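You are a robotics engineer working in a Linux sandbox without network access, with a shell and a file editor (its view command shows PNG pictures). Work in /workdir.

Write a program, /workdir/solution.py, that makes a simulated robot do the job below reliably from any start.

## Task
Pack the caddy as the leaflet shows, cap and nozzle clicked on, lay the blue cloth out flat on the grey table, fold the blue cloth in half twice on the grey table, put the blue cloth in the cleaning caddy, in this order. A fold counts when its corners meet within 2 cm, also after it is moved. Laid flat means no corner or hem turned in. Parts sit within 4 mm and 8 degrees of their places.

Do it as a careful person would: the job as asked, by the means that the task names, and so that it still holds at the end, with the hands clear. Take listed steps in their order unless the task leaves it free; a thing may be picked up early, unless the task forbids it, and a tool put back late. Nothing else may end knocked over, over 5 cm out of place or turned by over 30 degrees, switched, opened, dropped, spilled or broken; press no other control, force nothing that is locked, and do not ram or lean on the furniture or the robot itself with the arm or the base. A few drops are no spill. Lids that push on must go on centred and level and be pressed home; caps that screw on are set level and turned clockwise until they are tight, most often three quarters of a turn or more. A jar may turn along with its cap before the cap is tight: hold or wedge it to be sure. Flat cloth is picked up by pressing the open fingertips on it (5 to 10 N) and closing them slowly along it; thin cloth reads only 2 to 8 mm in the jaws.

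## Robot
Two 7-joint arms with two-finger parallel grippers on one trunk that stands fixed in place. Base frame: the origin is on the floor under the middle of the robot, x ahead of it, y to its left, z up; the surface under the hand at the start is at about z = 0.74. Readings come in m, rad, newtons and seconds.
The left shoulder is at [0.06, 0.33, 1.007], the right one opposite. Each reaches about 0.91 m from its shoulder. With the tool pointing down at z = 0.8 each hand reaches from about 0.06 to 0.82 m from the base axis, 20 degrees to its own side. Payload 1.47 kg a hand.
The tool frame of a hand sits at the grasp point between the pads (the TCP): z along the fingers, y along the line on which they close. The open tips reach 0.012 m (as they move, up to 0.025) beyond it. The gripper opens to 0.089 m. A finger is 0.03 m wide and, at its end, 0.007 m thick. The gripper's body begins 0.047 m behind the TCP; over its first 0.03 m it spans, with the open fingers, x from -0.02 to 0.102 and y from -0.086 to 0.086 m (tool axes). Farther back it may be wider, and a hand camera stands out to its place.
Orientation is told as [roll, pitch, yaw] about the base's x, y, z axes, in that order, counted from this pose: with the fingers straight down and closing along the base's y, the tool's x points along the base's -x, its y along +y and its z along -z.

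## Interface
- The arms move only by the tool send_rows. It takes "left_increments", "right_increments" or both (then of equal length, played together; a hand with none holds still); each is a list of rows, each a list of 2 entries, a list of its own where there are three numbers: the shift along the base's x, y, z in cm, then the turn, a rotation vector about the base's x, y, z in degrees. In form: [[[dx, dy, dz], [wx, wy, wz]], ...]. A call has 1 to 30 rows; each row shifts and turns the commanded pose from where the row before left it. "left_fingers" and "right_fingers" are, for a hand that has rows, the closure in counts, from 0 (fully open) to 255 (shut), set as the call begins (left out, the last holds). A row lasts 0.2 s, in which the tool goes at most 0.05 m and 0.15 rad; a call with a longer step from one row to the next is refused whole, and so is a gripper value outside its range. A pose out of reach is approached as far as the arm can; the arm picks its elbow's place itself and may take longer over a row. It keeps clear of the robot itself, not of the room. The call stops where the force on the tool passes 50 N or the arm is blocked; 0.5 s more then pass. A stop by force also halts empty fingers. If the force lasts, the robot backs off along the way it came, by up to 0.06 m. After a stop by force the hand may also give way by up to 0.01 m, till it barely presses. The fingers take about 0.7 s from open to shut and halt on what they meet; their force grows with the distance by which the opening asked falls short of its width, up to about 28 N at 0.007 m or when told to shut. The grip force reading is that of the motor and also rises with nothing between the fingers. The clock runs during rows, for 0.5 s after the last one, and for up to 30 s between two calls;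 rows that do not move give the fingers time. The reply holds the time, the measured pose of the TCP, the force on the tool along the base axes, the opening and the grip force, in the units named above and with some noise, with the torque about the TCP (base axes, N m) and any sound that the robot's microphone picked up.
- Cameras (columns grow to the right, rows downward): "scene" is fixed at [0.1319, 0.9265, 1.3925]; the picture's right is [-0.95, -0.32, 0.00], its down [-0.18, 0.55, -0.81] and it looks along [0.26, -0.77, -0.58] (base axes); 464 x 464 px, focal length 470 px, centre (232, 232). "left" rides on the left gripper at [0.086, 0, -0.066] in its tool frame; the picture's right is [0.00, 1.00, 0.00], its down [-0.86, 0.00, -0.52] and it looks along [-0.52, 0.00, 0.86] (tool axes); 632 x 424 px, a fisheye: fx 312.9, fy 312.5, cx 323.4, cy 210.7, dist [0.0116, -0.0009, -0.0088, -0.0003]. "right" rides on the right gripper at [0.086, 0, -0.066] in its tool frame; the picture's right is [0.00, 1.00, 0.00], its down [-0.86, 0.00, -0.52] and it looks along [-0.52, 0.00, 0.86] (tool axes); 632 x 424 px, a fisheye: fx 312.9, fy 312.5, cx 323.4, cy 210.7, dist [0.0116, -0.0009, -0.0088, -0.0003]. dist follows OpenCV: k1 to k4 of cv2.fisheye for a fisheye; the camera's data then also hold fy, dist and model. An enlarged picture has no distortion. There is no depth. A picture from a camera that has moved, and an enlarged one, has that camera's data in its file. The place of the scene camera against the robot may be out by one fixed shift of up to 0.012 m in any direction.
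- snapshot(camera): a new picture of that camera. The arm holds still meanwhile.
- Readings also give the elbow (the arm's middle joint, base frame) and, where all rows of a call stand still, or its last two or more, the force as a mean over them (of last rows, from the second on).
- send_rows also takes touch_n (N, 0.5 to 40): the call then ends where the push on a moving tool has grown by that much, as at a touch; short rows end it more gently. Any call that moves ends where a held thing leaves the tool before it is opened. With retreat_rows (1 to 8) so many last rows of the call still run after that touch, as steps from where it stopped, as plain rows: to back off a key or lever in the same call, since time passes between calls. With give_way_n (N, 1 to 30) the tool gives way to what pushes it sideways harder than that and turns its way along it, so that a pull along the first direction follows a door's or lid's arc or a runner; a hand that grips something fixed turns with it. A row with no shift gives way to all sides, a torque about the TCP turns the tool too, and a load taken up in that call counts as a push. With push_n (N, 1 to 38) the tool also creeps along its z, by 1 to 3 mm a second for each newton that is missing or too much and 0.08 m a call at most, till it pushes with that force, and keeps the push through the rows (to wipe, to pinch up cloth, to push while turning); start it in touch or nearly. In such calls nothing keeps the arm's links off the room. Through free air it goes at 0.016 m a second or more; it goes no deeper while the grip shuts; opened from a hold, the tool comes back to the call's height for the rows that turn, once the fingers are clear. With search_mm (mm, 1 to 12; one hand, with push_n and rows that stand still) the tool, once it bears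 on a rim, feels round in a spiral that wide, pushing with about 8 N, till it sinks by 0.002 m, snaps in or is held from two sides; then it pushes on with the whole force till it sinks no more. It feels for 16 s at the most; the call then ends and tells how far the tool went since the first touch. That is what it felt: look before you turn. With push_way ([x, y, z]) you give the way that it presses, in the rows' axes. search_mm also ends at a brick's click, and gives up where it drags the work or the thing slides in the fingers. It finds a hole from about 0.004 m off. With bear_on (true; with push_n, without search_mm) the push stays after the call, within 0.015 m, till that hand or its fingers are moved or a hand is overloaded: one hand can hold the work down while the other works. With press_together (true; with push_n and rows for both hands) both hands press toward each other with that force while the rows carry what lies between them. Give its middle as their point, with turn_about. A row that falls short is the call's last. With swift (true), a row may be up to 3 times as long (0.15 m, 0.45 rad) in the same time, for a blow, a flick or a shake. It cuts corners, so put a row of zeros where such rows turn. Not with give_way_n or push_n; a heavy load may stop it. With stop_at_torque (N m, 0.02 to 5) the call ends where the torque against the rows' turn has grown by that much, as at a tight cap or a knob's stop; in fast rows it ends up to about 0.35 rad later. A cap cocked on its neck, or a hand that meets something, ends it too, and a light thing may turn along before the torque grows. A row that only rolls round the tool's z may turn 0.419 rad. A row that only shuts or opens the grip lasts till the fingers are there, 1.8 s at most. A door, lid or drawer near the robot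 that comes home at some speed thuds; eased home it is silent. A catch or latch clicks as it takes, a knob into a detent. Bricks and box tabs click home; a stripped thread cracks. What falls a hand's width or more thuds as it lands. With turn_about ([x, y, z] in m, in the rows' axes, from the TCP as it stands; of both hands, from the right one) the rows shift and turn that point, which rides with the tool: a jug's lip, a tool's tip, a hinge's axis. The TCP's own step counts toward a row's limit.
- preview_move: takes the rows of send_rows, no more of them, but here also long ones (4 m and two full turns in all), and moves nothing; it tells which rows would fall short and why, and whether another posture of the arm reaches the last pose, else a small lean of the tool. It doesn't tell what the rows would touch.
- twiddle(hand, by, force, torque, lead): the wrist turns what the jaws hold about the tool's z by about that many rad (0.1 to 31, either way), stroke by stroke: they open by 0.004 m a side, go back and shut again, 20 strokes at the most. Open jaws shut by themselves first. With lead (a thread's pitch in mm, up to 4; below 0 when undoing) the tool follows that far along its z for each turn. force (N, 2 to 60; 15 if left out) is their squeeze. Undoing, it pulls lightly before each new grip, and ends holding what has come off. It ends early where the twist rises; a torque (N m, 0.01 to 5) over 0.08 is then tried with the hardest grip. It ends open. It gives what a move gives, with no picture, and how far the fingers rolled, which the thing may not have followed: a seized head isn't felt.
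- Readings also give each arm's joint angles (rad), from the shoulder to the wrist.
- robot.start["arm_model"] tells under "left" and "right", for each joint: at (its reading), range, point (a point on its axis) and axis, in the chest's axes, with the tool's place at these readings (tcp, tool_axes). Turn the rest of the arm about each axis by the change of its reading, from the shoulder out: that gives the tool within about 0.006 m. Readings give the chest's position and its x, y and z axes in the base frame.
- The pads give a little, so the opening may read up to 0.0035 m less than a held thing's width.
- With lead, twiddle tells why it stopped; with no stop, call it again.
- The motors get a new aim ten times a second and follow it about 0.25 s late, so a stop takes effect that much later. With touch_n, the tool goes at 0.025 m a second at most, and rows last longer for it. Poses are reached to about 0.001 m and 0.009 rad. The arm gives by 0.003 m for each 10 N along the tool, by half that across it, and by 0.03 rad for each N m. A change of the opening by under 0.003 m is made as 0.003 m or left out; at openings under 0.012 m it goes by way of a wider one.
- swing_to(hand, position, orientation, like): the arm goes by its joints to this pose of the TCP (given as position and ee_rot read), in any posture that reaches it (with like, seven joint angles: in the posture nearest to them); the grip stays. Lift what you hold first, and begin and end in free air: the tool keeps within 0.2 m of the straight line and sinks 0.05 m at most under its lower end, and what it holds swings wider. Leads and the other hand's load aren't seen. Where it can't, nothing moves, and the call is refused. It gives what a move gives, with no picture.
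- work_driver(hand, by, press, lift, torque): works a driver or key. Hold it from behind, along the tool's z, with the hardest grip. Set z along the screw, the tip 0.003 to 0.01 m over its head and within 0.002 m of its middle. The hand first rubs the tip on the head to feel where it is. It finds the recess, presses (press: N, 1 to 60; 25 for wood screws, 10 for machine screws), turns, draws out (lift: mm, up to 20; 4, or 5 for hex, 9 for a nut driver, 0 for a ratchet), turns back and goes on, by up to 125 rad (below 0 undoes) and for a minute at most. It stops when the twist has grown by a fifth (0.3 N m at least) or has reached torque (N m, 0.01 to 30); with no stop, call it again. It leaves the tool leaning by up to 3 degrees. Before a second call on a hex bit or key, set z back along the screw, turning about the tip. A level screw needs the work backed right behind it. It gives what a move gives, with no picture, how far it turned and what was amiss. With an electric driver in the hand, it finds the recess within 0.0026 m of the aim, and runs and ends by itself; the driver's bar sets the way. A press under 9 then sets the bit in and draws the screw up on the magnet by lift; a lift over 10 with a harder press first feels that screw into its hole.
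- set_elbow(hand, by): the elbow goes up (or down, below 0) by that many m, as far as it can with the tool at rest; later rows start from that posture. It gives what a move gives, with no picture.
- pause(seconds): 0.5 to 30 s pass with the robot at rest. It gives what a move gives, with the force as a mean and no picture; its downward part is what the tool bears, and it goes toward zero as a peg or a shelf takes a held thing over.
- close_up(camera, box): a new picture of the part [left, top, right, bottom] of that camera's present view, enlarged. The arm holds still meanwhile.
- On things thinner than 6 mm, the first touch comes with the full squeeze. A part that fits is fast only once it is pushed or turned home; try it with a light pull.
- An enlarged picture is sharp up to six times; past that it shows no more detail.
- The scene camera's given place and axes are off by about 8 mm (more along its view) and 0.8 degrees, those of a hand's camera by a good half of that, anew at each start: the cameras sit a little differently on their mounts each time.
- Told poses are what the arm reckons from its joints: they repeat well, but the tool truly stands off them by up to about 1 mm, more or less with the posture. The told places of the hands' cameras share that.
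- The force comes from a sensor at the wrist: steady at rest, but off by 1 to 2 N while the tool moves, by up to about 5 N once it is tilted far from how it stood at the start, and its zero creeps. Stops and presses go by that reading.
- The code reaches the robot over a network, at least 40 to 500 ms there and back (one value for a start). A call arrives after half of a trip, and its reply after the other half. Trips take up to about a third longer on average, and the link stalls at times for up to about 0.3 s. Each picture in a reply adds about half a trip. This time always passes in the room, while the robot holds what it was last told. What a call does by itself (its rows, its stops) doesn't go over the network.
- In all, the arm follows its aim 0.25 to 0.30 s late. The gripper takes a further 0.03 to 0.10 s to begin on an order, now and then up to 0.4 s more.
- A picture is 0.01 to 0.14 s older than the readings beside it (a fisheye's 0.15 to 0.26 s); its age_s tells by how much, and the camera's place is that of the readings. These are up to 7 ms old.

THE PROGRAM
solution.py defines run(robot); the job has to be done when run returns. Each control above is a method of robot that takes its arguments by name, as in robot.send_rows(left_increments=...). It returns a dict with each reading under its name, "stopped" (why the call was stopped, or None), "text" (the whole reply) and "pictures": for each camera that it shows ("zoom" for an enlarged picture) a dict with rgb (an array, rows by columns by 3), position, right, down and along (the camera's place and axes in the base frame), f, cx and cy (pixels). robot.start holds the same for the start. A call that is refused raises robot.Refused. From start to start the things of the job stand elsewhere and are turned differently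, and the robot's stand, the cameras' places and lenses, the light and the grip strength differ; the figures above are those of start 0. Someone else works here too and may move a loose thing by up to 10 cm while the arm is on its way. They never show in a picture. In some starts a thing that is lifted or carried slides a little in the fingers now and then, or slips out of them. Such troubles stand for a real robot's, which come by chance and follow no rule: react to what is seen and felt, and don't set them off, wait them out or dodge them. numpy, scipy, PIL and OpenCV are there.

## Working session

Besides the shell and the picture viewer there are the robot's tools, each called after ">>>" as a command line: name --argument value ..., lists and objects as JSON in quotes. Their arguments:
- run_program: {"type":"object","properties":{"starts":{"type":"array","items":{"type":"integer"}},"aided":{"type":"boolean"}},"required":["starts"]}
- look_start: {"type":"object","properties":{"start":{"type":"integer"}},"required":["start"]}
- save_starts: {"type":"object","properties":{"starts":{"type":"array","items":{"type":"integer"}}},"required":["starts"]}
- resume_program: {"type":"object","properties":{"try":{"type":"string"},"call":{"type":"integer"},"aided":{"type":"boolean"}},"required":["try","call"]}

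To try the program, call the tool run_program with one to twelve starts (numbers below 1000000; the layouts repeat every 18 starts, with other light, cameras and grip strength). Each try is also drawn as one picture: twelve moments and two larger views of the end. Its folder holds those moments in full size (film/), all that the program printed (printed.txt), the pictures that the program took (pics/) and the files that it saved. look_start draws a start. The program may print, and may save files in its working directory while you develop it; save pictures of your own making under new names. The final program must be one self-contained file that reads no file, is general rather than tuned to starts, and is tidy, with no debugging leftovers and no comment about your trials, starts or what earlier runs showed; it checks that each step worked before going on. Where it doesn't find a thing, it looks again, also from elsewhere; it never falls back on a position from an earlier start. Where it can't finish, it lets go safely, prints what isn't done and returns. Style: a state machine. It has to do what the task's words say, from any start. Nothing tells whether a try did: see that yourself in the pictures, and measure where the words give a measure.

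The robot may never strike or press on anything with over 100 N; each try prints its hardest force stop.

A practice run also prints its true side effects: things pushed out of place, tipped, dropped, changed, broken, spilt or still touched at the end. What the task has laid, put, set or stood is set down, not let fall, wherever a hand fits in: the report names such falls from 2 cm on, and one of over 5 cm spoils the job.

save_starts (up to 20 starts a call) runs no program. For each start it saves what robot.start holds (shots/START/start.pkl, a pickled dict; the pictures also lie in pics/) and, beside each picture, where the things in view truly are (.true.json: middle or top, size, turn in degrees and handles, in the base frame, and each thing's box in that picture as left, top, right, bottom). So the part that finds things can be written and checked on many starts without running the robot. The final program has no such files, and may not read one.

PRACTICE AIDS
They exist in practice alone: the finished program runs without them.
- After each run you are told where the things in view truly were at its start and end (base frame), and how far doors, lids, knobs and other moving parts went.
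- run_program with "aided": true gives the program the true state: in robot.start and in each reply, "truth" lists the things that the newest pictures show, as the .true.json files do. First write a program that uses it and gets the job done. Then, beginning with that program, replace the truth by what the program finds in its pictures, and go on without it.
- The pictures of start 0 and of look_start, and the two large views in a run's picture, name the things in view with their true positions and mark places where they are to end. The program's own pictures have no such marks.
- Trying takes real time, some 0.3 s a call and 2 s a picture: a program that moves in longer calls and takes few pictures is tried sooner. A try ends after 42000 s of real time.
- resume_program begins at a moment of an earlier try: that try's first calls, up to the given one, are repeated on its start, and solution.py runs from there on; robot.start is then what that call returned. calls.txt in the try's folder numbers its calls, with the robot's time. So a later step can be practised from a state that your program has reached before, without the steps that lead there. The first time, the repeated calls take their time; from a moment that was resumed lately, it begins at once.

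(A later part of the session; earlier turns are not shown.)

```bash
cd /workdir && sed -n 290,550p src/g_pack.py
```

```text
        q = arm.postures(p, R)
        effort = np.nan_to_num(np.abs(q - self.body.joints(hand)).sum(1))
        best = np.argmax(np.minimum(arm.slack(q), 0.4) - 0.02 * effort)
        return p[best], R[best]

    def make_room(self):
        """Pushes the board a little away from a part that lies too close to it for a finger."""
        placed, board = self.room.parts[self.part], self.room.slabs.get(BOARD)
        self.attempt(f"get at the {self.part.name}", 3)
        beside = board is not None and (np.abs(board.own(placed.centre)[:2]) < BOARD.outline[2, :2] + 0.05).all()
        if not beside or placed.centre[2] - placed.part.rise(placed.axis) > TABLE + 0.006:
            return self.find_part
        x, y, _ = board.own(placed.centre)
        places = [y + way * (placed.part.length / 2 + apart) for way, apart in product((-1, 1), (0.025, 0.05))]
        self.push_board(np.sign(x), {along: abs(along - y) + 5 * along ** 2 for along in places}, 0.034)
        return self.find_part

    def is_seated(self, placed):
        seat = seat_of(placed.part, self.room)
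        return np.linalg.norm(placed.centre - seat.centre) < 0.005 and angle(placed.axis, seat.axis) < 0.12

    def holds_part(self):
        width = self.trip.grip.width(self.part)
        return 0.7 * width < self.body.gap(self.trip.hand) < width + 0.003

    def grasp_part(self):
        hand, pick, placed = self.trip.hand, self.trip.pick, self.room.parts[self.part]
        self.attempt(f"pick up the {self.part.name}", 9)
        before = pick.p - 0.03 * pick.R[:, 2]
        self.body.follow(self.body.through({hand: [(stand_off(pick.p, pick.R), pick.R), (before, None)]}, 0.015),
                         {hand: pick.opening})
        self.body.move(hand, pick.p, pick.R, step=0.005, touch_n=4)
        if self.body.is_at(hand, pick.p, pick.R, 0.0025):
            self.body.still([hand], 1, {hand: 0})
            if self.holds_part():
                p, R = self.body.pose(hand)
                self.held = Placed(self.part, (placed.centre - p) @ R * [1, 0, 1], unit(placed.axis @ R * [1, 0, 1]))
                return self.carry_part
        self.failed.append((hand, pick.p, pick.R))
        self.let_go(hand, pick.opening)
        return self.reach_for_part

    def let_go(self, hand, opening):
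        p, R = self.body.pose(hand)
        self.body.still([hand], 1, {hand: opening})
        self.body.follow(self.body.through({hand: [(p - 0.03 * R[:, 2], R), (stand_off(p, R, 0.01), R)]}, 0.015))

    def in_hand(self):
        p, R = self.body.pose(self.trip.hand)
        return Placed(self.part, p + R @ self.held.centre, R @ self.held.axis)

    def pose_for(self, target, R):
        """The tool pose, turned as little as may be from R, that has the held part at the target."""
        axis = R @ self.held.axis
        R = turn(unit(np.cross(axis, target.axis)) * angle(axis, target.axis)) @ R
        return target.centre - R @ self.held.centre, R

    def carry_to(self, p, R):
        return self.travel({self.trip.hand: (p, R)}, self.held.rings(8).reshape(-1, 3), but=(self.part,))

    def carry_part(self):
        """Takes the part before its seat or over its stopover; a low hand first has a look at the seat from above."""
        trip, hand = self.trip, self.trip.hand
        self.attempt(f"carry the {self.part.name}", 14)
        if trip.final and is_low(trip.place.R):
            camera_side = azimuth_of(np.cross(UP, trip.place.R[:, 1]))
            R = np.array([tool_axes(camera_side, lean) for lean in (0.35, 0.1, -0.15, -0.35)])
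            mouth, arm = trip.target.at(ENTRY[self.part]), self.body.arms[hand]
            p = mouth - R @ [0.05, 0, 0.12]
            steepest = np.minimum(arm.slack(arm.postures(p, R)), 0.08).argmax()
            arrived = self.carry_to(p[steepest], R[steepest])
            if arrived and self.holds_part() and not self.see_seat(self.cameras.look(hand, mouth, 0.075)):
                return self.find_seat
        target = seat_of(self.part, self.room) if trip.final else trip.target
        p, R = self.pose_for(target, trip.place.R)
        goal = stand_off(p, R, ENTRY[self.part] + 0.02) if trip.final else p + LOAD_HEADROOM * UP
        arrived = self.holds_part() and self.carry_to(goal, R)
        if not self.holds_part():
            return self.part_dropped
        if not arrived:
            self.failed.append((hand, trip.place.p, trip.place.R))
            return self.replan_carry(well_held=not self.body.has_bumped(hand))
        return self.aim_part if trip.final else self.set_part_down

    def replan_carry(self, well_held=True):
        """Finds another end for the trip; a part that is badly held or won't go in is put down, to be taken afresh."""
        to_seat = well_held and self.attempts[f"seat the {self.part.name}"] % 3 != 2 and self.base_is_packed()
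        trip = Planner(self.body, self.room, self.part, self.failed).onward(self.trip, to_seat)
        if trip is None:
            raise GiveUp(f"found nowhere to put the {self.part.name}")
        self.trip = trip
        return self.carry_part

    def base_is_packed(self):
        return self.part not in BASES or BASES[self.part][0] in self.room.packed

    def part_dropped(self):
        below = at_height(self.in_hand().centre, TABLE + self.part.radius)
        self.room.parts[self.part] = Placed(self.part, below, heading(0))
        self.false_leads, self.held = [], None
        return self.find_part

    def feel_down(self, hand, p, R):
        """Lowers the hand towards a pose till it meets something, and tells how far above the pose that was."""
        self.body.move(hand, p - 0.002 * UP, R, step=0.003, touch_n=3)
        return self.body.at(hand)[2] - p[2]

    def press(self, hand, force, rows, **options):
        """Bears down with that force, and notes the click of a part that goes home."""
        reply = self.body.still([hand], rows, push_n=force, push_way=[0, 0, -1], **options)
        self.clicked |= any(sound in reply["text"] for sound in ("snap", "click"))

    def set_part_down(self):
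        hand, target = self.trip.hand, self.trip.target
        self.attempts[f"move the {self.part.name} on"] += 1
        p, R = self.pose_for(target, self.trip.place.R)
        landed = self.body.move(hand, p + 0.012 * UP, R, step=0.005, touch_n=7)["stopped"]
        if not landed and self.feel_down(hand, p, R) < -0.0015:
            self.press(hand, 2, 2)
        self.release()
        return self.reach_for_part if self.base_is_packed() else self.next_part

    def release(self):
        self.room.parts[self.part], self.held = self.in_hand(), None
        self.let_go(self.trip.hand, self.trip.place.opening)

    def see_held(self, view):
        """Finds how the part sits in the fingers by now: it can only have slid and turned along the pads."""
        (p, R), expected = view.tool, self.in_hand()
        turns = np.array([R[:, 1] / 0.002, np.cross(expected.axis, R[:, 1]) / 0.015])
        seen = fit_outline(expected, view, R.T / [[0.0015], [0.0002], [0.0015]], turns)
        if seen.score > 0.45:
            self.held = Placed(self.part, (seen.centre - p) @ R, seen.axis @ R)
        return seen

    def see_seat(self, view):
        """Finds the caddy, or the bottle that takes the part, where it was expected."""
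        in_place = self.confirm_slab(CADDY, view, self.in_hand().cover(view))
        if self.part not in BASES:
            return in_place
        base = fit_outline(self.room.parts[BASES[self.part][0]], view, UP[None] / 0.0005, np.eye(3)[:2] / 0.01,
                           floor=CADDY_TOP + 0.003, hidden=self.in_hand().cover(view))
        if base.score > 0.5:
            self.room.parts[base.part] = base
        return base.score > 0.5 or in_place and shows_shoulder(base, view)

    def aim_part(self):
        """Looks at the part in the hand and at its seat, which may have been moved meanwhile."""
        hand, seat = self.trip.hand, seat_of(self.part, self.room)
        view = self.cameras.look(hand, np.concatenate([seat.rings(), self.in_hand().rings()]), 0.035)
        if self.see_held(view).score < 0.3 and self.part is CAP and wrong_way_round(self.in_hand(), view):
            return self.replan_carry(well_held=False)
        return self.seat_part if is_low(view.tool[1]) or self.see_seat(view) else self.find_seat

    def find_seat(self):
        """Looks for the caddy from high up; a bottle that has left it is no longer counted as packed."""
        hand = self.trip.hand
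        self.attempt(f"see where the {self.part.name} goes", 6)
        self.carry_to(*overhead(*self.room.slabs[CADDY].centre[:2], 1.2))
        view = self.cameras.look(hand)
        base = BASES[self.part][0] if self.part in BASES else None
        if self.see_slab(CADDY, view) and base and not shows_shoulder(self.room.parts[base], view):
            self.room.packed.discard(base)
        return self.replan_carry if self.holds_part() else self.part_dropped

    def seat_part(self):
        """Feels the part into its place, searching round where it lands on the rim, and presses a push fit home."""
        hand, seat, entry = self.trip.hand, seat_of(self.part, self.room), ENTRY[self.part]
        tries, pushed_on = self.attempt(f"seat the {self.part.name}", 7), self.part in BASES
        p, R = self.pose_for(seat, self.trip.place.R)
        above = p + (entry + 0.004) * UP
        self.body.follow(self.body.through({hand: [(above + 0.008 * UP, R), (above, None), (above, None)]}, 0.02))
        if not self.holds_part():
            return self.part_dropped

        def on_rim():
            return not self.clicked and self.body.at(hand)[2] - p[2] > 0.7 * entry

        self.clicked = False
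        met = self.feel_down(hand, p, R) > -0.0012 or not pushed_on
        if met and self.part is NOZZLE:
            self.push_home(hand)
        if met and (on_rim() or self.part is NOZZLE and not self.clicked):
            self.press(hand, 36 if pushed_on else 8, 3, search_mm=5)
        if met and pushed_on:
            self.push_home(hand)
        elif met and self.body.at(hand)[2] - p[2] > 0.0015:
            self.press(hand, 5, 2)
        if not met or on_rim():
            self.body.move(hand, above + 0.015 * UP, R, step=0.01)
            self.failed += [(hand, self.trip.place.p, self.trip.place.R)] * (tries > 1)
            return self.find_seat
        self.release()
        return self.check_seat

    def push_home(self, hand):
        """Pushes hard unless the part has clicked already, and takes the load off again."""
        if not self.clicked:
            self.press(hand, 37, 6)
        if self.body.force(hand)[2] > 5:
            self.press(hand, 2, 2)

    def check_seat(self):
        """Looks whether the part is in its place; for a push fit it is the click that counts."""
        hand, seat = self.trip.hand, seat_of(self.part, self.room)
        self.body.still([hand], 1, {hand: FULL_GAP})
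        seen = self.see_seated(self.cameras.look(hand, seat.rings(), 0.04))
        if seen is None and self.part not in BASES:
            return self.reach_for_part
        self.room.parts[self.part] = seen or seat_of(self.part, self.room)
        return self.note_packed

    def note_packed(self):
        if self.part in BASES and not self.clicked:
            return self.press_home
        self.room.packed.add(self.part)
        self.clicked = False
        return self.next_part

    def press_home(self):
        """Sets a part that hasn't clicked yet upright between the pads, from two sides, and presses on its top."""
        hand, seat, arm = "right", seat_of(self.part, self.room), self.body.arms["right"]
        self.attempt(f"click the {self.part.name} on", 4)
        R = np.array([tool_axes(azimuth) for azimuth in np.arange(12) * np.pi / 6])
        width = 2 * self.part.radius
        p = seat.at(0.006) + tip_length(width) * UP
        slack = arm.slack(arm.postures(np.array([p] * 12), R))
        best = np.argmax(np.min([np.roll(slack, by) for by in range(4)], axis=0))
        self.park("left")
        self.body.move(hand, self.body.at(hand) + 0.02 * UP)
        if not self.travel({hand: (p + 0.06 * UP, R[best])}, gaps={hand: FULL_GAP}):
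            return self.reach_for_part
        for turned, last in ((R[best], False), (R[best - 3], True)):
            self.body.move(hand, p + 0.06 * UP, turned)
            if not self.body.move(hand, p + 0.004 * UP, turned, step=0.005, touch_n=4)["stopped"]:
                self.body.still([hand], 1, {hand: 0})
            is_there = abs(self.body.gap(hand) - width) < 0.004
            if is_there and last:
                self.press(hand, 18, 3)
                self.press(hand, 2, 2)
            self.let_go(hand, FULL_GAP)
            if not is_there:
                return self.find_base
        p = seat.at(self.part.length) + tip_length(0) * UP + 0.0035 * turned[:, 1] * (self.part is NOZZLE)
        self.body.move(hand, p + 0.025 * UP, gap=0, step=0.002)
        if self.feel_down(hand, p - 0.003 * UP, turned) > 0:
            self.push_home(hand)
            self.clicked |= abs(self.body.at(hand)[2] - p[2]) < 0.0015
        self.body.move(hand, p + 0.04 * UP, turned, step=0.02)
        self.trip = replace(self.trip, hand=hand)
        return self.check_seat

    def find_base(self):
        """The fingers didn't find the part on its bottle: either the caddy has been moved, or the part has come off."""
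        before = seat_of(self.part, self.room).centre
        self.see_slab(CADDY, self.look_down_on(*before[:2]))
        moved = np.linalg.norm(seat_of(self.part, self.room).centre - before) > 0.005
        return self.press_home if moved else self.find_part
```

```bash
cd /workdir && cat t/ed.py t/ld.py t/u2.py; cat exp/rigid.py exp/full.py; ls runs | tail -30; grep calib runs/057*/log.txt
```

```text
def sub(f,a,b,n=1):
    s=open(f).read(); assert s.count(a)>=1,(f,a); open(f,'w').write(s.replace(a,b) if n==0 else s.replace(a,b,n))
def func(f,name,new):
    """replace a def (method or function) by new text"""
    import re
    s=open(f).read(); m=re.search(r'^( *)def %s\('%name,s,re.M); assert m,(f,name); ind=len(m.group(1)); lines=s[m.start():].split('\n'); k=1
    while k<len(lines) and (not lines[k].strip() or len(lines[k])-len(lines[k].lstrip())>ind): k+=1
    while not lines[k-1].strip(): k-=1
    open(f,'w').write(s[:m.start()]+new.strip('\n')+'\n'+'\n'.join(lines[k:]))
A,B,C,D,E,F,G,H=['/workdir/src/'+n+'.py' for n in('a_base','b_sight','c_parts','d_room','e_plan','f_cloth','g_pack','h_fold')]
import sys,glob,json,pickle,os,time
for _f in sorted(glob.glob('/workdir/src/[a-f]_*.py')):
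    if 'old' not in _f: exec(compile(open(_f).read(),_f,'exec'))
np.set_printoptions(precision=4,suppress=True,linewidth=200)
def shots(run):
    calls=[]; last=None
    for c in pickle.load(open(f'/workdir/runs/{run}/calls.pkl','rb')):
        if 'left_position' in c[3]: last=c[3]
        if c[1] in('snapshot','close_up'): calls.append((c[0],c[1],c[2],{**(last or {}),**c[3]}))
    files=[f for f in sorted(glob.glob(f'/workdir/runs/{run}/pics/*.png'),key=lambda f:int(os.path.basename(f).split('_')[0])) if not os.path.basename(f).startswith('000_')]
    out=[]
    for c,f in zip(calls,files):
        d=json.load(open(f[:-4]+'.json')); d['rgb']=cv2.imread(f)[:,:,::-1].copy(); h=c[2]['camera']; r=c[3]
        pose=None if h=='scene' else (np.array(r[h+'_position']),Rotation.from_euler('xyz',r[h+'_ee_rot']).as_matrix()@TOOL_DOWN)
        out.append(dict(pic=d,hand=h,pose=pose,file=f,reading=r,n=c[0],args=c[2]))
    return out
def sample(img,px):
    px=np.asarray(px,np.float32); sh=px.shape[:-1]; p=px.reshape(-1,sh[-1],2)
    return cv2.remap(img,p[...,0],p[...,1],cv2.INTER_LINEAR,borderMode=cv2.BORDER_REPLICATE).reshape(sh+img.shape[2:])
CAM=np.array([.0864,0,-.066])
def corrected(s,m):
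    v=View(s['pic']); R=s['pose'][1]; v.origin=v.origin+R@m[:3]; v.axes=v.axes@turn(R@m[3:6]).T
    if len(m)>6: v.focal=v.focal*(1+m[6])
    return v

def calibrated(run,cache={}):
    S=shots(run); out={}
    for h in HANDS:
        own=[s for s in S if s['hand']==h]; grey=table_grey(View(own[0]['pic']))
        m0=rough_mount(View(own[0]['pic'],own[0]['pose'],grey=grey)); m,met=fine_mount([s['pic'] for s in own[3:5]],own[3]['pose'],m0,grey); out[h]=(m0,m,met,grey)
        for s in own: s['view']=View(s['pic'],s['pose'],m,grey)
    return S,out
NAMES=['screen spray','air blower','spray cap','blower nozzle','keyboard brush']
def partviews(S):
    out={n:[] for n in NAMES}; k=-1
    for s in S[10:]:
        if s['hand']=='right': k+=1
        else: out[NAMES[k]].append(s)
    return out
def load20(st):
    f=f'/workdir/t/c{st}.pkl'; S=shots(f'020_start{st}')
    if not os.path.exists(f): pickle.dump(calibrated(f'020_start{st}')[1],open(f,'wb'))
    o=pickle.load(open(f,'rb'))
    for s in S: s['view']=View(s['pic'],s['pose'],o[s['hand']][1],o[s['hand']][3])
    return S,pickle.load(open(f'/workdir/runs/020_start{st}/T.pkl','rb'))
PN=dict(zip(NAMES,(SPRAY,BLOWER,CAP,NOZZLE,BRUSH)))
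def overlay(v,p,size=500,margin=25):
    im=np.uint8(np.clip(v.rgb*140,0,255))[:,:,::-1].copy(); P,N=p.outline(v); off,fall=edge_offsets(v,p.part.edge_image(v,p.cover(v)),P,N,.0015)
    px=v.pixels(P); a=v.pixels(p.rings()).reshape(-1,2); lo,hi=a.min(0)-margin,a.max(0)+margin; w=(hi-lo).max(); lo=(lo+hi)/2-w/2; k=size/w
    im=cv2.warpAffine(im,np.float32([[k,0,-lo[0]*k],[0,k,-lo[1]*k]]),(size,size))
    for q,o,f in zip(px,off,fall): cv2.circle(im,tuple(np.int32((q-lo)*k+.5)),1,(255,255,255) if abs(o)<.0003 and f>.05 else (255,0,255) if f>.05 else (255,128,0),-1)
    return im
def tile(ims,cols,f='/workdir/v/a.png'):
    ims=ims+[0*ims[0]]*(-len(ims)%cols); cv2.imwrite(f,np.vstack([np.hstack(ims[i:i+cols]) for i in range(0,len(ims),cols)]))
def views(run):
    """call number -> (View, truth dict)"""
    V=pickle.load(open(f'/workdir/runs/{run}/views.pkl','rb')); S={s['n']:s for s in shots(run)}; out={}
    for n,h,tool,gap,m,g,T in V:
        v=View(S[n]['pic'],tool,m,g,gap); v.file=S[n]['file']; v.hand=h; out[n]=(v,{t['name']:t for t in (T or []) if 'centre' in t})
    return out
def plain(v,size=400):
    im=np.uint8(np.clip(v.rgb*140,0,255))[:,:,::-1].copy(); k=size/max(im.shape[:2]); im=cv2.resize(im,None,fx=k,fy=k,interpolation=cv2.INTER_AREA)
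    return cv2.copyMakeBorder(im,0,size-im.shape[0],0,size-im.shape[1],cv2.BORDER_CONSTANT)
def label(im,t): cv2.putText(im,str(t),(3,14),0,.5,(0,0,0),3); cv2.putText(im,str(t),(3,14),0,.5,(255,255,255),1); return im
exec(open('/workdir/t/ld.py').read())
import copy
from scipy.optimize import least_squares
run=sys.argv[1]; V=views(run); ns=[int(a) for a in sys.argv[2].split(',')]
def trueslab(T):
    t=T['cleaning caddy']; return Laid(CADDY,at_height(t['centre'],.769),np.radians(t['yaw']))
def adj(v,m):
    w=copy.copy(v); R=v.tool[1]; w.origin=v.origin+R@m[:3]; w.axes=v.axes@turn(R@m[3:6]).T; w.focal=v.focal*(1+m[6]); return w
H={}
for n in ns:
    v,T=V[n]; hidden=np.zeros(v.rgb.shape[:2],bool)
    for nm,p in (('screen spray',SPRAY),('keyboard brush',BRUSH),('air blower',BLOWER)):
        if nm in T and T[nm]['tilt']<20: hidden|=cv2.dilate(np.uint8(Placed(p,np.array(T[nm]['centre']),UP).cover(v)),np.ones((9,9)))>0
    H[n]=hidden|v.fingers
base=trueslab(V[ns[0]][1]); 
for name,sp in (('mount',[.01]*3+[.02]*3+[1e-6]),('focal',[1e-6]*6+[.05]),('both',[.01]*3+[.02]*3+[.05])):
    x=np.zeros(10); spread=np.r_[sp,.001,.001,.01]
    for reach in (.005,.004,.003,.002,.0015,.0015):
        obs=[]
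        laid=Laid(CADDY,base.centre+[x[7],x[8],0],base.yaw+x[9])
        for n in ns:
            v=adj(V[n][0],x); shown=v.sample(H[n],laid.place(CADDY.edge_points))<.5
            pts,out=laid.place(CADDY.edge_points[shown]),CADDY.edge_outward[shown]@turn(laid.yaw*UP).T
            nr=across_view(v,pts,np.cross(UP,out),out); off,fall=edge_offsets(v,wood_image(v),pts,nr,max(reach,2*v.grain(laid.centre)))
            ok=fall>.05; px=v.pixels(pts+off[:,None]*nr); d=unit(v.pixels(pts+.001*nr)-v.pixels(pts))
            obs.append((n,CADDY.edge_points[shown][ok],px[ok],d[ok],shown.sum()))
        def res(x):
            l=Laid(CADDY,base.centre+[x[7],x[8],0],base.yaw+x[9])
            return np.concatenate([((adj(V[n][0],x).pixels(l.place(P))-px)*d).sum(1) for n,P,px,d,_ in obs]+[x/spread*.5])
        r=least_squares(res,x,loss='soft_l1',f_scale=.5,x_scale=np.maximum(spread,1e-4)); x=r.x
    e=res(x)[:-10]
    print(name,'shift',(1000*x[:3]).round(1),'turn',np.degrees(x[3:6]).round(2),'f %.2f%%'%(100*x[6]),'caddy',(1000*x[7:9]).round(1),'rms %.2f med %.2f'%(e.std(),np.median(abs(e))),len(e),sum(o[-1] for o in obs))
_c2=Body.call
_BP=[None]
def _watch(self,name,**k):
    r=_c2(self,name,**k); t=truth('parts board',r) if 'truth' in r else None
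    if t:
        now=np.r_[t['centre'][:2],t['yaw']/300]
        if _BP[0] is not None and np.abs(now-_BP[0]).max()>.004: say('   #%d BOARD MOVED'%_N[0],t['centre'],t['yaw'],'L',self.at('left'),self.force('left'))
        _BP[0]=now
    return r
Body.call=_watch
def experiment(robot):
    j=Folder(robot); drive2(j,j.look_round,'after_packing')
CLOTHLIM[:]=[5,340]
def experiment(robot):
    j=Folder(robot); drive2(j,j.look_round)
052_start110
052_start111
053_start101
054_start101
055_start101
055_start112
055_start113
055_start114
055_start115
055_start116
055_start117
055_start118
055_start119
055_start120
055_start121
055_start122
056_start123
056_start124
056_start125
056_start126
056_start127
056_start128
056_start129
056_start130
056_start131
056_start132
056_start133
056_start134
057_start123
057_start131
runs/057_start123/log.txt:      calib left [-2.1 -6.3 10.8] [-0.25 -0.07  0.13] met 0.79 [118.7236 118.6666 100.3656]
runs/057_start123/log.txt:      calib right [1.1 2.5 0.8] [-0.2  -0.06  0.22] met 0.81 [144.6207 144.2931 121.8966]
runs/057_start131/log.txt:      calib left [-3.2  2.4  1.5] [-0.51  0.2   0.24] met 0.88 [116.3445 120.1662 103.5699]
runs/057_start131/log.txt:      calib right [ 0.4 -1.3  1.5] [-0.19  0.09  0.15] met 0.90 [125.2932 131.9754 114.9857]
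```

```bash
cd /workdir && cat src/c_parts.py
```

```text
# ---------------------------------------------------------------- the parts

class Part:
    """A round part: its profile as (height, radius, colour up to the next ring) in mm, how it can rest, the image
    in which its edges show best, the score that a true fit reaches, and how closely its edges follow the profile."""

    def __init__(self, name, profile, tilts, edge_image, fair_fit=0.42, finest=0.0009):
        self.name, self.tilts, self.edge_image = name, np.radians(tilts), edge_image
        self.fair_fit, self.finest = fair_fit, finest
        self.heights, self.radii = np.array([ring[:2] for ring in profile]).T / 1000
        self.colours = [ring[2] for ring in profile[:-1]]
        self.edged = [colour not in (None, "white") for colour in self.colours]
        self.length, self.radius = self.heights.max(), self.radii.max()

    def radius_at(self, height):
        return float(np.interp(height, self.heights[1:-1], self.radii[1:-1]))

    def rise(self, axis):
        """The height of its middle over its lowest point."""
        heights = (self.heights - self.length / 2) * axis[2] - self.radii * np.linalg.norm(axis[:2])
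        return float(-heights.min())


def redness(view, inside):
    return view.rgb @ np.float32([0.5, -1, 0.5])


def greenness(view, inside):
    return -redness(view, inside)


def blackness(view, inside):
    """Falls from a black part to whatever is beside it, but no further from its shadow to the lit table."""
    light = view.rgb.max(2)
    own = np.median(light[inside]) if inside.any() else 0.3
    return -0.6 * np.log(np.clip(light, 0.05, 1.6 * own + 0.03))


def lack_of_blue(view, inside):
    return -view.rgb[..., 2]


SPRAY = Part("spray", [(0, 0, "green"), (0, 16, "green"), (2, 18, "green"), (37, 18, "white"), (70.5, 18.3, "green"),
                       (77, 18.3, "green"), (83, 13.5, "green"), (83, 11, "white"), (94.5, 11, "white"),
                       (94.5, 6.8, "white"), (107, 6.8, "white"), (107, 0, None)], (0, 90), greenness)
BLOWER = Part("blower", [(0, 0, "red"), (0, 17.3, "red"), (2.5, 20.3, "red"), (28, 20.3, "red"), (40, 25.2, "red"),
                         (60, 25.2, "red"), (66, 22.5, "red"), (82, 9.4, "red"), (85, 9.4, "red"), (85, 3.8, None),
                         (95, 3.8, None), (95, 0, None)], (0, 82.6), redness)
CAP = Part("cap", [(0, 0, "green"), (0, 13.85, "green"), (28.3, 13.85, "green"), (30, 12.4, "green"), (30, 0, None)],
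           (0, 90, 180), greenness)
NOZZLE = Part("nozzle", [(0, 0, "dark"), (0, 7.15, "dark"), (15, 7.15, "dark"), (45.8, 2, "dark"), (45.8, 0, None)],
              (100, 0), blackness, 0.55)
BRUSH = Part("brush", [(0, 0, None), (0, 8, None), (15, 8, "yellow"), (66, 8, None), (83, 8, "dark"),
                       (106, 12.1, "dark"), (114, 5.6, "dark"), (114, 0, None)], (0, 88), lack_of_blue, 0.55, 0.002)
PARTS = (SPRAY, BRUSH, BLOWER, CAP, NOZZLE)


@dataclass
class Placed:
    """A part at a place: its middle, the direction of its top, and how well the picture bore that out."""
    part: Part
    centre: np.ndarray
    axis: np.ndarray
    score: float = 1.0

    def at(self, height):
        return self.centre + np.multiply.outer(np.asarray(height) - self.part.length / 2, self.axis)

    @property
    def tilt(self):
        return angle(self.axis, UP)

    def rings(self, count=20):
        first = unit(np.cross(self.axis, [0.13, 0.57, 0.81]))
        turns = np.arange(count)[:, None] * 2 * np.pi / count
        spokes = np.cos(turns) * first + np.sin(turns) * np.cross(self.axis, first)
        return self.at(self.part.heights)[:, None] + self.part.radii[:, None, None] * spokes

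    def moved(self, shift, rotation=np.eye(3)):
        return Placed(self.part, self.centre + shift, rotation @ self.axis, self.score)

    def stencil(self, eye, to_pixels, shape):
        """The number of the profile's section that shows in each pixel, from 1; 0 beside the part."""
        rings = np.int32(np.clip(to_pixels(self.rings()), -2000, 2000) * 16)
        heights = self.part.heights
        level = (eye - self.at(0)) @ self.axis
        image = np.zeros(shape, np.uint8)
        for i in np.argsort(-np.abs((heights[1:] + heights[:-1]) / 2 - level)):
            cv2.fillConvexPoly(image, cv2.convexHull(rings[i:i + 2].reshape(-1, 2)), int(i) + 1, shift=4)
        return image

    def cover(self, view):
        return self.stencil(view.origin, view.pixels, view.rgb.shape[:2]) > 0

    def outline(self, view, floor=0.0, hidden=False):
        """Points and normals of the coloured sections' silhouette, as far as it shows above that height."""
        h, r = self.part.heights, self.part.radii
        level = (view.origin - self.at(0)) @ self.axis
        away = view.origin - self.at(level)
        facing, distance = unit(away), np.linalg.norm(away)
        faces = unit(np.c_[np.diff(h), -np.diff(r)])
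        found = []
        for i, edged in enumerate(self.part.edged):
            foreshortened = (h[i + 1] - h[i]) * distance / np.hypot(distance, level - h[i])
            count = int(np.hypot(foreshortened, r[i + 1] - r[i]) / 0.002)
            for s in (np.arange(count) + 0.5) / max(count, 1) if edged and faces[i, 0] > 0.1 else ():
                height, radius = h[i] + s * (h[i + 1] - h[i]), r[i] + s * (r[i + 1] - r[i])
                cosine = faces[i] @ (radius, height - level) / (faces[i, 0] * distance)
                if abs(cosine) < 1:
                    found += [(height, radius, side * np.arccos(cosine), *faces[i]) for side in (1, -1)]
            for phi in np.arange(0.5, int(3000 * r[i])) * 2 * np.pi / max(int(3000 * r[i]), 1) if i else ():
                sight = np.array([distance * np.cos(phi) - r[i], level - h[i]])
                if edged and self.part.edged[i - 1] and (faces[i - 1] @ sight) * (faces[i] @ sight) < 0:
                    normal = np.array([sight[1], -sight[0]])
                    found.append((h[i], r[i], phi, *(normal * np.sign(normal @ (faces[i - 1] + faces[i])))))
        height, radius, phi, outwards, upwards = np.array(found).T
        spokes = np.outer(np.cos(phi), facing) + np.outer(np.sin(phi), np.cross(self.axis, facing))
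        points = self.at(height) + radius[:, None] * spokes
        normals = unit(outwards[:, None] * spokes + np.outer(upwards, self.axis))
        beside = points + 2.5 * view.grain(self.centre) * normals
        free = view.sample(self.cover(view) | view.fingers | hidden, beside) < 0.5
        return points[free & (points[:, 2] > floor)], normals[free & (points[:, 2] > floor)]


def resting(part, tilt, azimuth, support, view, point):
    """The part at rest in that way, with its middle on the line of sight to the point."""
    axis = np.cos(tilt) * UP + np.sin(tilt) * heading(azimuth)
    ray = point - view.origin
    return Placed(part, view.origin + ray * (support + part.rise(axis) - view.origin[2]) / ray[2], axis)


def ways_to_rest(part, supports):
    for tilt in part.tilts:
        yield from product((tilt,), np.arange(24) * np.pi / 12 if 0 < tilt < 3 else (0.0,), supports)


def match_shapes(part, view, evidence, seed, supports):
    """Every way for the part to rest near that point, scored by how it covers its colours; best first."""
    cell, sight = part.length / 32, unit(seed - view.origin)
    across = unit(np.cross(sight, view.axes[1]))
    plane = np.array([across, np.cross(sight, across)])

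    def to_cells(points):
        rays = points - view.origin
        return rays @ plane.T / (rays @ sight)[..., None] * np.linalg.norm(seed - view.origin) / cell + 32

    grid = seed + (np.dstack(np.meshgrid(np.arange(101), np.arange(101))) - 50) * cell @ plane
    unseen = np.nan_to_num(view.sample(view.fingers | (~view.on_table & (part is NOZZLE)), grid), nan=1.0)
    seen = {colour: np.nan_to_num(view.sample(image, grid)) for colour, image in evidence.items()}
    matches = []
    for tilt, azimuth, support in ways_to_rest(part, supports):
        sections = resting(part, tilt, azimuth, support, view, seed).stencil(view.origin, to_cells, (65, 65))
        around = cv2.dilate(np.uint8(sections > 0), np.ones((9, 9))) > 0
        score, area = 0.0, 1.0
        for colour in evidence:
            inside = np.array([False] + [own == colour for own in part.colours])[sections]
            score += cv2.matchTemplate(seen[colour], np.float32(inside * 2.0 - around), cv2.TM_CCORR)
            score += cv2.matchTemplate(unseen, np.float32(inside * 0.25), cv2.TM_CCORR)
            area += inside.sum()
        _, best, _, (column, row) = cv2.minMaxLoc(score, np.uint8(around[50:13:-1, 50:13:-1]))
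        placed = resting(part, tilt, azimuth, support, view, grid[row + 32, column + 32])
        matches.append(replace(placed, score=best / area))
    return sorted(matches, key=lambda placed: -placed.score)


def in_work_area(point):
    """On the table, and short of the leaflet and the basket."""
    x, y = point[:2]
    return NEAR_EDGE - 0.03 < x < (FAR_EDGE if y > -0.2 else 0.69) and abs(y) < 0.72


def spot(part, view, room, near=None):
    """Rough places of the part in a picture, each as its list of matches."""
    taken = view.fingers | room.hides(view, but=part)
    evidence = {colour: view.coloured(colour) & ~taken for colour in dict.fromkeys(part.colours[::-1]) if colour}
    width = max(1, int(min(0.25 * part.radius, 0.003) / view.grain(view.on_level(view.size / 2, TABLE))))
    seeds = []
    for colour in (colour for colour in evidence if colour != "white"):
        solid = cv2.morphologyEx(np.uint8(evidence[colour]), cv2.MORPH_OPEN, np.ones((width, width)))
        _, _, stats, middles = cv2.connectedComponentsWithStats(solid)
        for pixels, middle in zip(stats[1:, cv2.CC_STAT_AREA], middles[1:]):
            for height in (0.02, 0.09) if part is SPRAY or part is BRUSH and colour == "dark" else (0.02,):
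                seed = view.on_level(middle, TABLE + height)
                share = pixels * view.grain(seed) ** 2 / (part.radius * min(part.length, 4 * part.radius))
                close = near is None or np.linalg.norm((seed - near)[:2]) < 0.14
                if close and 0.15 < share < 6 and in_work_area(seed):
                    seeds.append((abs(np.log(share / 1.3)) + (colour == "dark"), seed))
    seeds = [seed for _, seed in sorted(seeds, key=lambda pair: pair[0])[:8]]
    places = [match_shapes(part, view, evidence, seed, room.supports(seed, 0.05)) for seed in seeds]
    places = [[placed for placed in matches if in_work_area(placed.centre) and room.bears(placed, 0.012)]
              for matches in places]
    return [matches for matches in places if matches and matches[0].score > 0.3]


def merit(placed):
    """A rough match's score, made up for what the parts of several colours lose by them."""
    return placed.score * (1.65 if placed.part in (SPRAY, BRUSH) else 1.0)


def sightings(parts, view, room, near=None):
    """Rough places of these parts, the likeliest first; none overlaps a better one of its part, or another's best."""
    kept, claims = [], []
    for matches in sorted((m for part in parts for m in spot(part, view, room, near)), key=lambda m: -merit(m[0])):
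        part, cover = matches[0].part, matches[0].cover(view)
        rivals = [claim for claim, only in claims if only in (None, part)]
        if all((cover & claim).sum() < 0.35 * min(cover.sum(), claim.sum()) for claim in rivals):
            claims.append((cover, part if any(known[0].part is part for known in kept) else None))
            kept.append(matches)
    return kept


def ruled_out(placed, view, seen):
    """Whether the close view that shows the seen part has no room for that other one, or shows its place bare."""
    spine, other_spine = (p.at(np.linspace(0.15, 0.85, 9) * p.part.length) for p in (placed, seen))
    if np.linalg.norm(spine[:, None] - other_spine, axis=-1).min() < 0.6 * (placed.part.radius + seen.part.radius):
        return True
    shown = view.sample(view.fingers | seen.cover(view), spine) < 0.5
    own = np.any([view.coloured(colour) for colour in set(placed.part.colours) - {None}], axis=0)
    width = int(0.016 / view.grain(placed.centre))
    return shown.all() and not (view.sample(cv2.dilate(np.uint8(own), np.ones((width, width))), spine) > 0.5).any()


def settle(placed, view, plane=np.eye(3), step=0.0):
    """Slides and turns a roughly placed part in a plane, to where most of its outline meets some edge."""
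    points, normals = placed.outline(view)
    if len(points) < 12:
        return placed
    image, every = placed.part.edge_image(view, placed.cover(view)), len(points) // 45 + 1
    step = max(view.grain(placed.centre), placed.part.length / 100, step)
    shifts = step * np.array(list(product(range(-9, 10), repeat=2))) @ plane[:2]
    best = (0.0, placed)
    for yaw in np.radians(range(-14, 15, 2)) if abs(placed.axis @ plane[2]) < 0.9 else (0.0,):
        R = turn(yaw * plane[2])
        tried = placed.centre + (points[::every] - placed.centre) @ R.T + shifts[:, None]
        across = 0.8 * step * normals[::every] @ R.T
        fall = np.nan_to_num(view.sample(image, tried - across) - view.sample(image, tried + across))
        scores = np.sqrt(np.clip(np.maximum(fall, -0.5 * fall), 0, 0.15)).mean(1)
        if scores.max() > best[0]:
            best = (scores.max(), placed.moved(shifts[scores.argmax()], R))
    return best[1]


def fit_outline(start, view, shifts, turns, farthest=0.004, **shown):
    """Moves a placed part onto its edges. The priors hold it to its start: each row is a direction over its spread."""
    placed, image = start, start.part.edge_image(view, start.cover(view))
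    for reach in np.geomspace(farthest, start.part.finest, 5 if farthest > 0.002 else 3):
        reach = max(reach, 2.5 * view.grain(start.centre))
        points, normals = placed.outline(view, **shown)
        if len(points) < 12:
            return replace(start, score=0.0)
        leans = np.cross(placed.axis, turns)
        prior_rows = np.r_[np.c_[shifts, 0 * shifts], np.c_[0 * leans, leans], np.eye(6) * np.repeat([30, 1], 3)]
        prior_misses = np.r_[shifts @ (start.centre - placed.centre), turns @ (start.axis - placed.axis), [0] * 6]
        equations = edge_equations(view, image, points, normals, placed.centre, reach, 0.03)
        step, met = robust_solution(*equations, reach / 6, prior_rows, prior_misses)
        placed = replace(placed.moved(step[:3], turn(step[3:])), score=met)
    return placed


def fit_resting(start, view):
    level = np.eye(3)[:2] if abs(start.axis[2]) > 0.99 else UP[None]
    return fit_outline(settle(start, view), view, UP[None] / 0.0002, level / 0.004, start.part.length / 40)


def by_edges(expected, view):
    """Rough matches close to where the part is expected, found by its edges where light or shadow blurs its colours."""
    colour = expected.part.colours[2]
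    own = np.array([False] + [section == colour for section in expected.part.colours])
    axes = (expected.axis, expected.axis * [-1, -1, 1]) if abs(expected.axis[2]) < 0.5 else (expected.axis,)
    matches = [settle(replace(expected, axis=axis, score=0.45), view, step=0.0015) for axis in axes]
    covers = [own[placed.stencil(view.origin, view.pixels, view.rgb.shape[:2])] for placed in matches]
    return [placed for placed, cover in zip(matches, covers) if view.coloured(colour)[cover].sum() > 0.35 * cover.sum()]


def shows_shoulder(bottle, view):
    """Whether the picture has the bottle's colour where its shoulder should be."""
    ring = bottle.at(0.076) + 0.85 * bottle.part.radius_at(0.076) * SPOKES
    return np.mean(view.sample(view.coloured(bottle.part.colours[0]), ring) > 0.5) > 0.25


def wrong_way_round(cap, view):
    """Whether the picture has the cap's hollow end, with its deeper and uneven green, where the closed one should be,
    or the reverse. Ends that are seen edge on tell nothing."""
    facing = unit(view.origin - cap.centre) @ cap.axis
    spokes = unit(cap.rings(48)[1] - cap.at(0))
    disc = cap.at(CAP.length * (facing > 0)) + np.linspace(0.001, 0.008, 6)[:, None, None] * spokes
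    end = view.sample(view.rgb, disc)
    whole = view.rgb[cap.cover(view) & view.coloured("green")]
    if abs(facing) < 0.25 or len(whole) < 50 or np.isnan(end).any():
        return False
    deeper = np.percentile(end[..., 0] / end[..., 1], 30) < 0.73 * np.percentile(whole[:, 0] / whole[:, 1], 70)
    uneven = np.percentile(end[..., 1], 70) > 1.35 * np.percentile(end[..., 1], 20)
    return (deeper or uneven) == (facing > 0)


def propped_up(placed, view, room):
    """A lying part with its top end lifted on to the board, if that is where the end appears."""
    part = placed.part
    heights = np.array([[TABLE + part.radii[1]], [BOARD_TOP + part.radii[-2]]])
    foot, tip = view.on_level(view.pixels(placed.at([0, part.length])), heights)
    floors = look_up(room.floors(), np.array([foot, tip]))
    if abs(placed.axis[2]) > 0.3 or not np.allclose(floors, [TABLE, BOARD_TOP]):
        return replace(placed, score=0.0)
    return fit_resting(Placed(part, (foot + tip) / 2, unit(tip - foot)), view)


def askew_in(hole, part, view):
    """The part with its foot in that hole, sunk or stuck, leaning the way that best covers its colours."""
    colours = sorted(set(part.colours) - {None})
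    kinds = np.array([0] + [0 if own is None else 1 + colours.index(own) for own in part.colours])
    seen = np.select([view.coloured(colour) for colour in colours], 1 + np.arange(len(colours)))[::2, ::2]

    def agreement(placed):
        sections = placed.stencil(view.origin, lambda points: view.pixels(points) / 2, seen.shape)
        shown = kinds[sections] * ~view.fingers[::2, ::2]
        return 3 * (seen[shown > 0] == shown[shown > 0]).sum() - (shown > 0).sum()

    axes = [unit([x, y, 1]) for x, y in product(np.linspace(-0.4, 0.4, 21), repeat=2) if np.hypot(x, y) < 0.41]
    fits = []
    for foot in (HOLE_FLOOR + 0.001, hole[2] - 0.006):
        to_middle = part.length / 2 - np.array([0.005, 0.005, 0])
        leans = (Placed(part, at_height(hole, foot) + to_middle * axis, axis) for axis in axes)
        fits.append(fit_outline(max(leans, key=agreement), view, np.eye(3) / 0.002, np.eye(3) / 0.05))
    sunk, stuck = fits
    return stuck if stuck.score > sunk.score + 0.15 else sunk


def pin_down(matches, view, room):
    """The exact place of a part from its rough matches."""
    kinds = {}
    for placed in matches:
        forward = placed.axis[:2] @ matches[0].axis[:2] >= 0
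        kinds.setdefault((round(placed.tilt, 2), round(placed.centre[2], 3), forward), placed)
    fits = [fit_resting(placed, view) for placed in kinds.values() if placed.score > matches[0].score - 0.35]
    best = max(fits, key=lambda placed: placed.score + 0.3 * room.bears(placed, 0.003))
    propped = propped_up(best, view, room)
    if propped.score > max(best.score - 0.03, 0.4):
        return propped
    if best.score < 0.45:
        loose = fit_outline(best, view, UP[None] / 0.01, np.eye(3) / 0.3)
        best = replace(loose, score=loose.score - 0.15) if loose.score > best.score + 0.2 else best
    if best.part is CAP and wrong_way_round(best, view):
        best = replace(fit_resting(replace(best, axis=-best.axis), view), score=best.score)
    return best


# ---------------------------------------------------------------- the caddy and the board

class Slab:
    """A flat wooden thing, in its own frame: its outline, its pockets, its round holes and its pegs."""

    def __init__(self, top, colour, outline, pockets=(), holes=(), pegs=()):
        self.top, self.colour, self.outline = top, colour, self.corners(*outline)
        self.pockets, self.holes, self.pegs = [self.corners(*pocket) for pocket in pockets], holes, pegs
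        points, outward = [], []
        for corners, way in [(self.outline, 1)] + [(pocket, -1) for pocket in self.pockets]:
            for a, b in zip(corners, np.roll(corners, -1, 0)):
                shares = np.linspace(0.05, 0.95, int(np.linalg.norm(b - a) / 0.012) + 4)
                points += list(a + shares[:, None] * (b - a))
                outward += [way * unit(np.cross(b - a, UP))] * len(shares)
        for x, y, radius in holes if pockets else ():
            points += list([x, y, 0] + radius * SPOKES)
            outward += list(-SPOKES)
        self.edge_points, self.edge_outward = np.array(points), np.array(outward)

    @staticmethod
    def corners(left, near, right, far):
        return np.array([[left, near, 0], [right, near, 0], [right, far, 0], [left, far, 0]])


SPOKES = np.array([heading(a) for a in np.arange(20) * np.pi / 10])
HOLES = {SPRAY: (-0.085, 0.118, 0.0195), BRUSH: (0.0, 0.118, 0.0091), BLOWER: (0.085, 0.118, 0.0215)}
CADDY = Slab(CADDY_TOP, "tan", (-0.123, -0.155, 0.123, 0.155), [(-0.118, -0.15, 0.118, 0.078)], HOLES.values())
BOARD = Slab(BOARD_TOP, "wood", (-0.04, -0.16, 0.04, 0.16), holes=[(0, 0, 0.009)], pegs=[(0, 0.06, 0), (0, -0.06, 0)])


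@dataclass
class Laid:
    """A slab on the table, by the middle of its top and its turn, and how well the picture bore that out."""
    slab: Slab
    centre: np.ndarray
    yaw: float
    score: float = 1.0

    def place(self, own):
        return self.centre + np.asarray(own, float) @ turn(self.yaw * UP).T

    def own(self, point):
        return (np.asarray(point, float) - self.centre) @ turn(self.yaw * UP)


def wood_image(view):
    return view.rgb @ np.float32([0.8, 0.4, -0.5])


def spot_slab(slab, view, room):
    """A slab's rough place: its edges are tried at every turn round the patch that best fills its outline."""
    cell = 0.004
    grid = np.dstack([*np.meshgrid(np.arange(0.0, 1.0, cell), np.arange(-0.95, 0.75, cell)), np.zeros((425, 250))])
    grid += slab.top * UP
    wood = np.nan_to_num(view.sample(view.coloured(slab.colour) & ~view.fingers, grid))
    for laid in (laid for known, laid in room.slabs.items() if known is not slab):
        wood[(np.abs(laid.own(grid)) < laid.slab.outline[2] + 0.01)[..., :2].all(-1)] = 0
    filled = 0.0
    for yaw in np.arange(18) * np.pi / 18:
        corners = Laid(slab, np.zeros(3), yaw).place(slab.outline)[:, :2] / cell + 55
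        inside = cv2.fillConvexPoly(np.zeros((111, 111), np.float32), np.int32(corners), 1)
        filled = np.maximum(filled, cv2.filter2D(wood, -1, 2 * inside - cv2.dilate(inside, np.ones((19, 19)))))
    filled[(grid[..., 0] < NEAR_EDGE) | (grid[..., 0] > FAR_EDGE) | (np.abs(grid[..., 1]) > 0.62)] = 0
    image = view.sample(wood_image(view), grid)
    slopes = [np.clip(np.nan_to_num(cv2.Sobel(image, cv2.CV_32F, *order)), -0.8, 0.8) for order in ((1, 0), (0, 1))]
    shifts = np.array(list(product(range(-11, 12), repeat=2)))
    best = Laid(slab, grid[0, 0], 0.0, 0.0)
    while best.score < 0.5 and filled.max() > 0.1 * inside.sum():
        seed = grid[np.unravel_index(filled.argmax(), filled.shape)]
        filled[np.linalg.norm(grid - seed, axis=-1) < 0.2] = 0
        for yaw in np.arange(180) * np.pi / 90:
            cells = np.rint((Laid(slab, seed, yaw).place(slab.edge_points) - grid[0, 0])[:, :2] / cell).astype(int)
            columns, rows = np.clip(cells + shifts[:, None], 0, np.array(image.shape[::-1]) - 1).transpose(2, 0, 1)
            normals = slab.edge_outward @ turn(yaw * UP).T
            scores = -(slopes[0][rows, columns] * normals[:, 0] + slopes[1][rows, columns] * normals[:, 1]).mean(1)
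            if scores.max() > best.score:
                best = Laid(slab, seed + np.r_[shifts[scores.argmax()] * cell, 0], yaw, scores.max())
    return best


def fit_slab(laid, view, hidden):
    """Moves a slab onto its edges; the score is the share of those in view that are met."""
    slab, image = laid.slab, wood_image(view)
    for reach in (0.005, 0.004, 0.0025, 0.0015, 0.001):
        reach = max(reach, 2 * view.grain(laid.centre))
        shown = view.sample(hidden | view.fingers, laid.place(slab.edge_points)) < 0.5
        if shown.sum() < 12:
            return replace(laid, score=0.0)
        points, outward = laid.place(slab.edge_points[shown]), slab.edge_outward[shown] @ turn(laid.yaw * UP).T
        normals = across_view(view, points, np.cross(UP, outward), outward)
        rows, misses, trust = edge_equations(view, image, points, normals, laid.centre, reach, 0.03)
        spread = np.array([0.01, 0.01, 0.0003, 0.05])
        step, met = robust_solution(rows[:, [0, 1, 2, 5]], misses, trust, reach / 5, np.diag(1 / spread),
                                    np.array([0, 0, slab.top - laid.centre[2], 0]) / spread)
        laid = Laid(slab, laid.centre + step[:3], laid.yaw + step[3], met)
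    return laid
```

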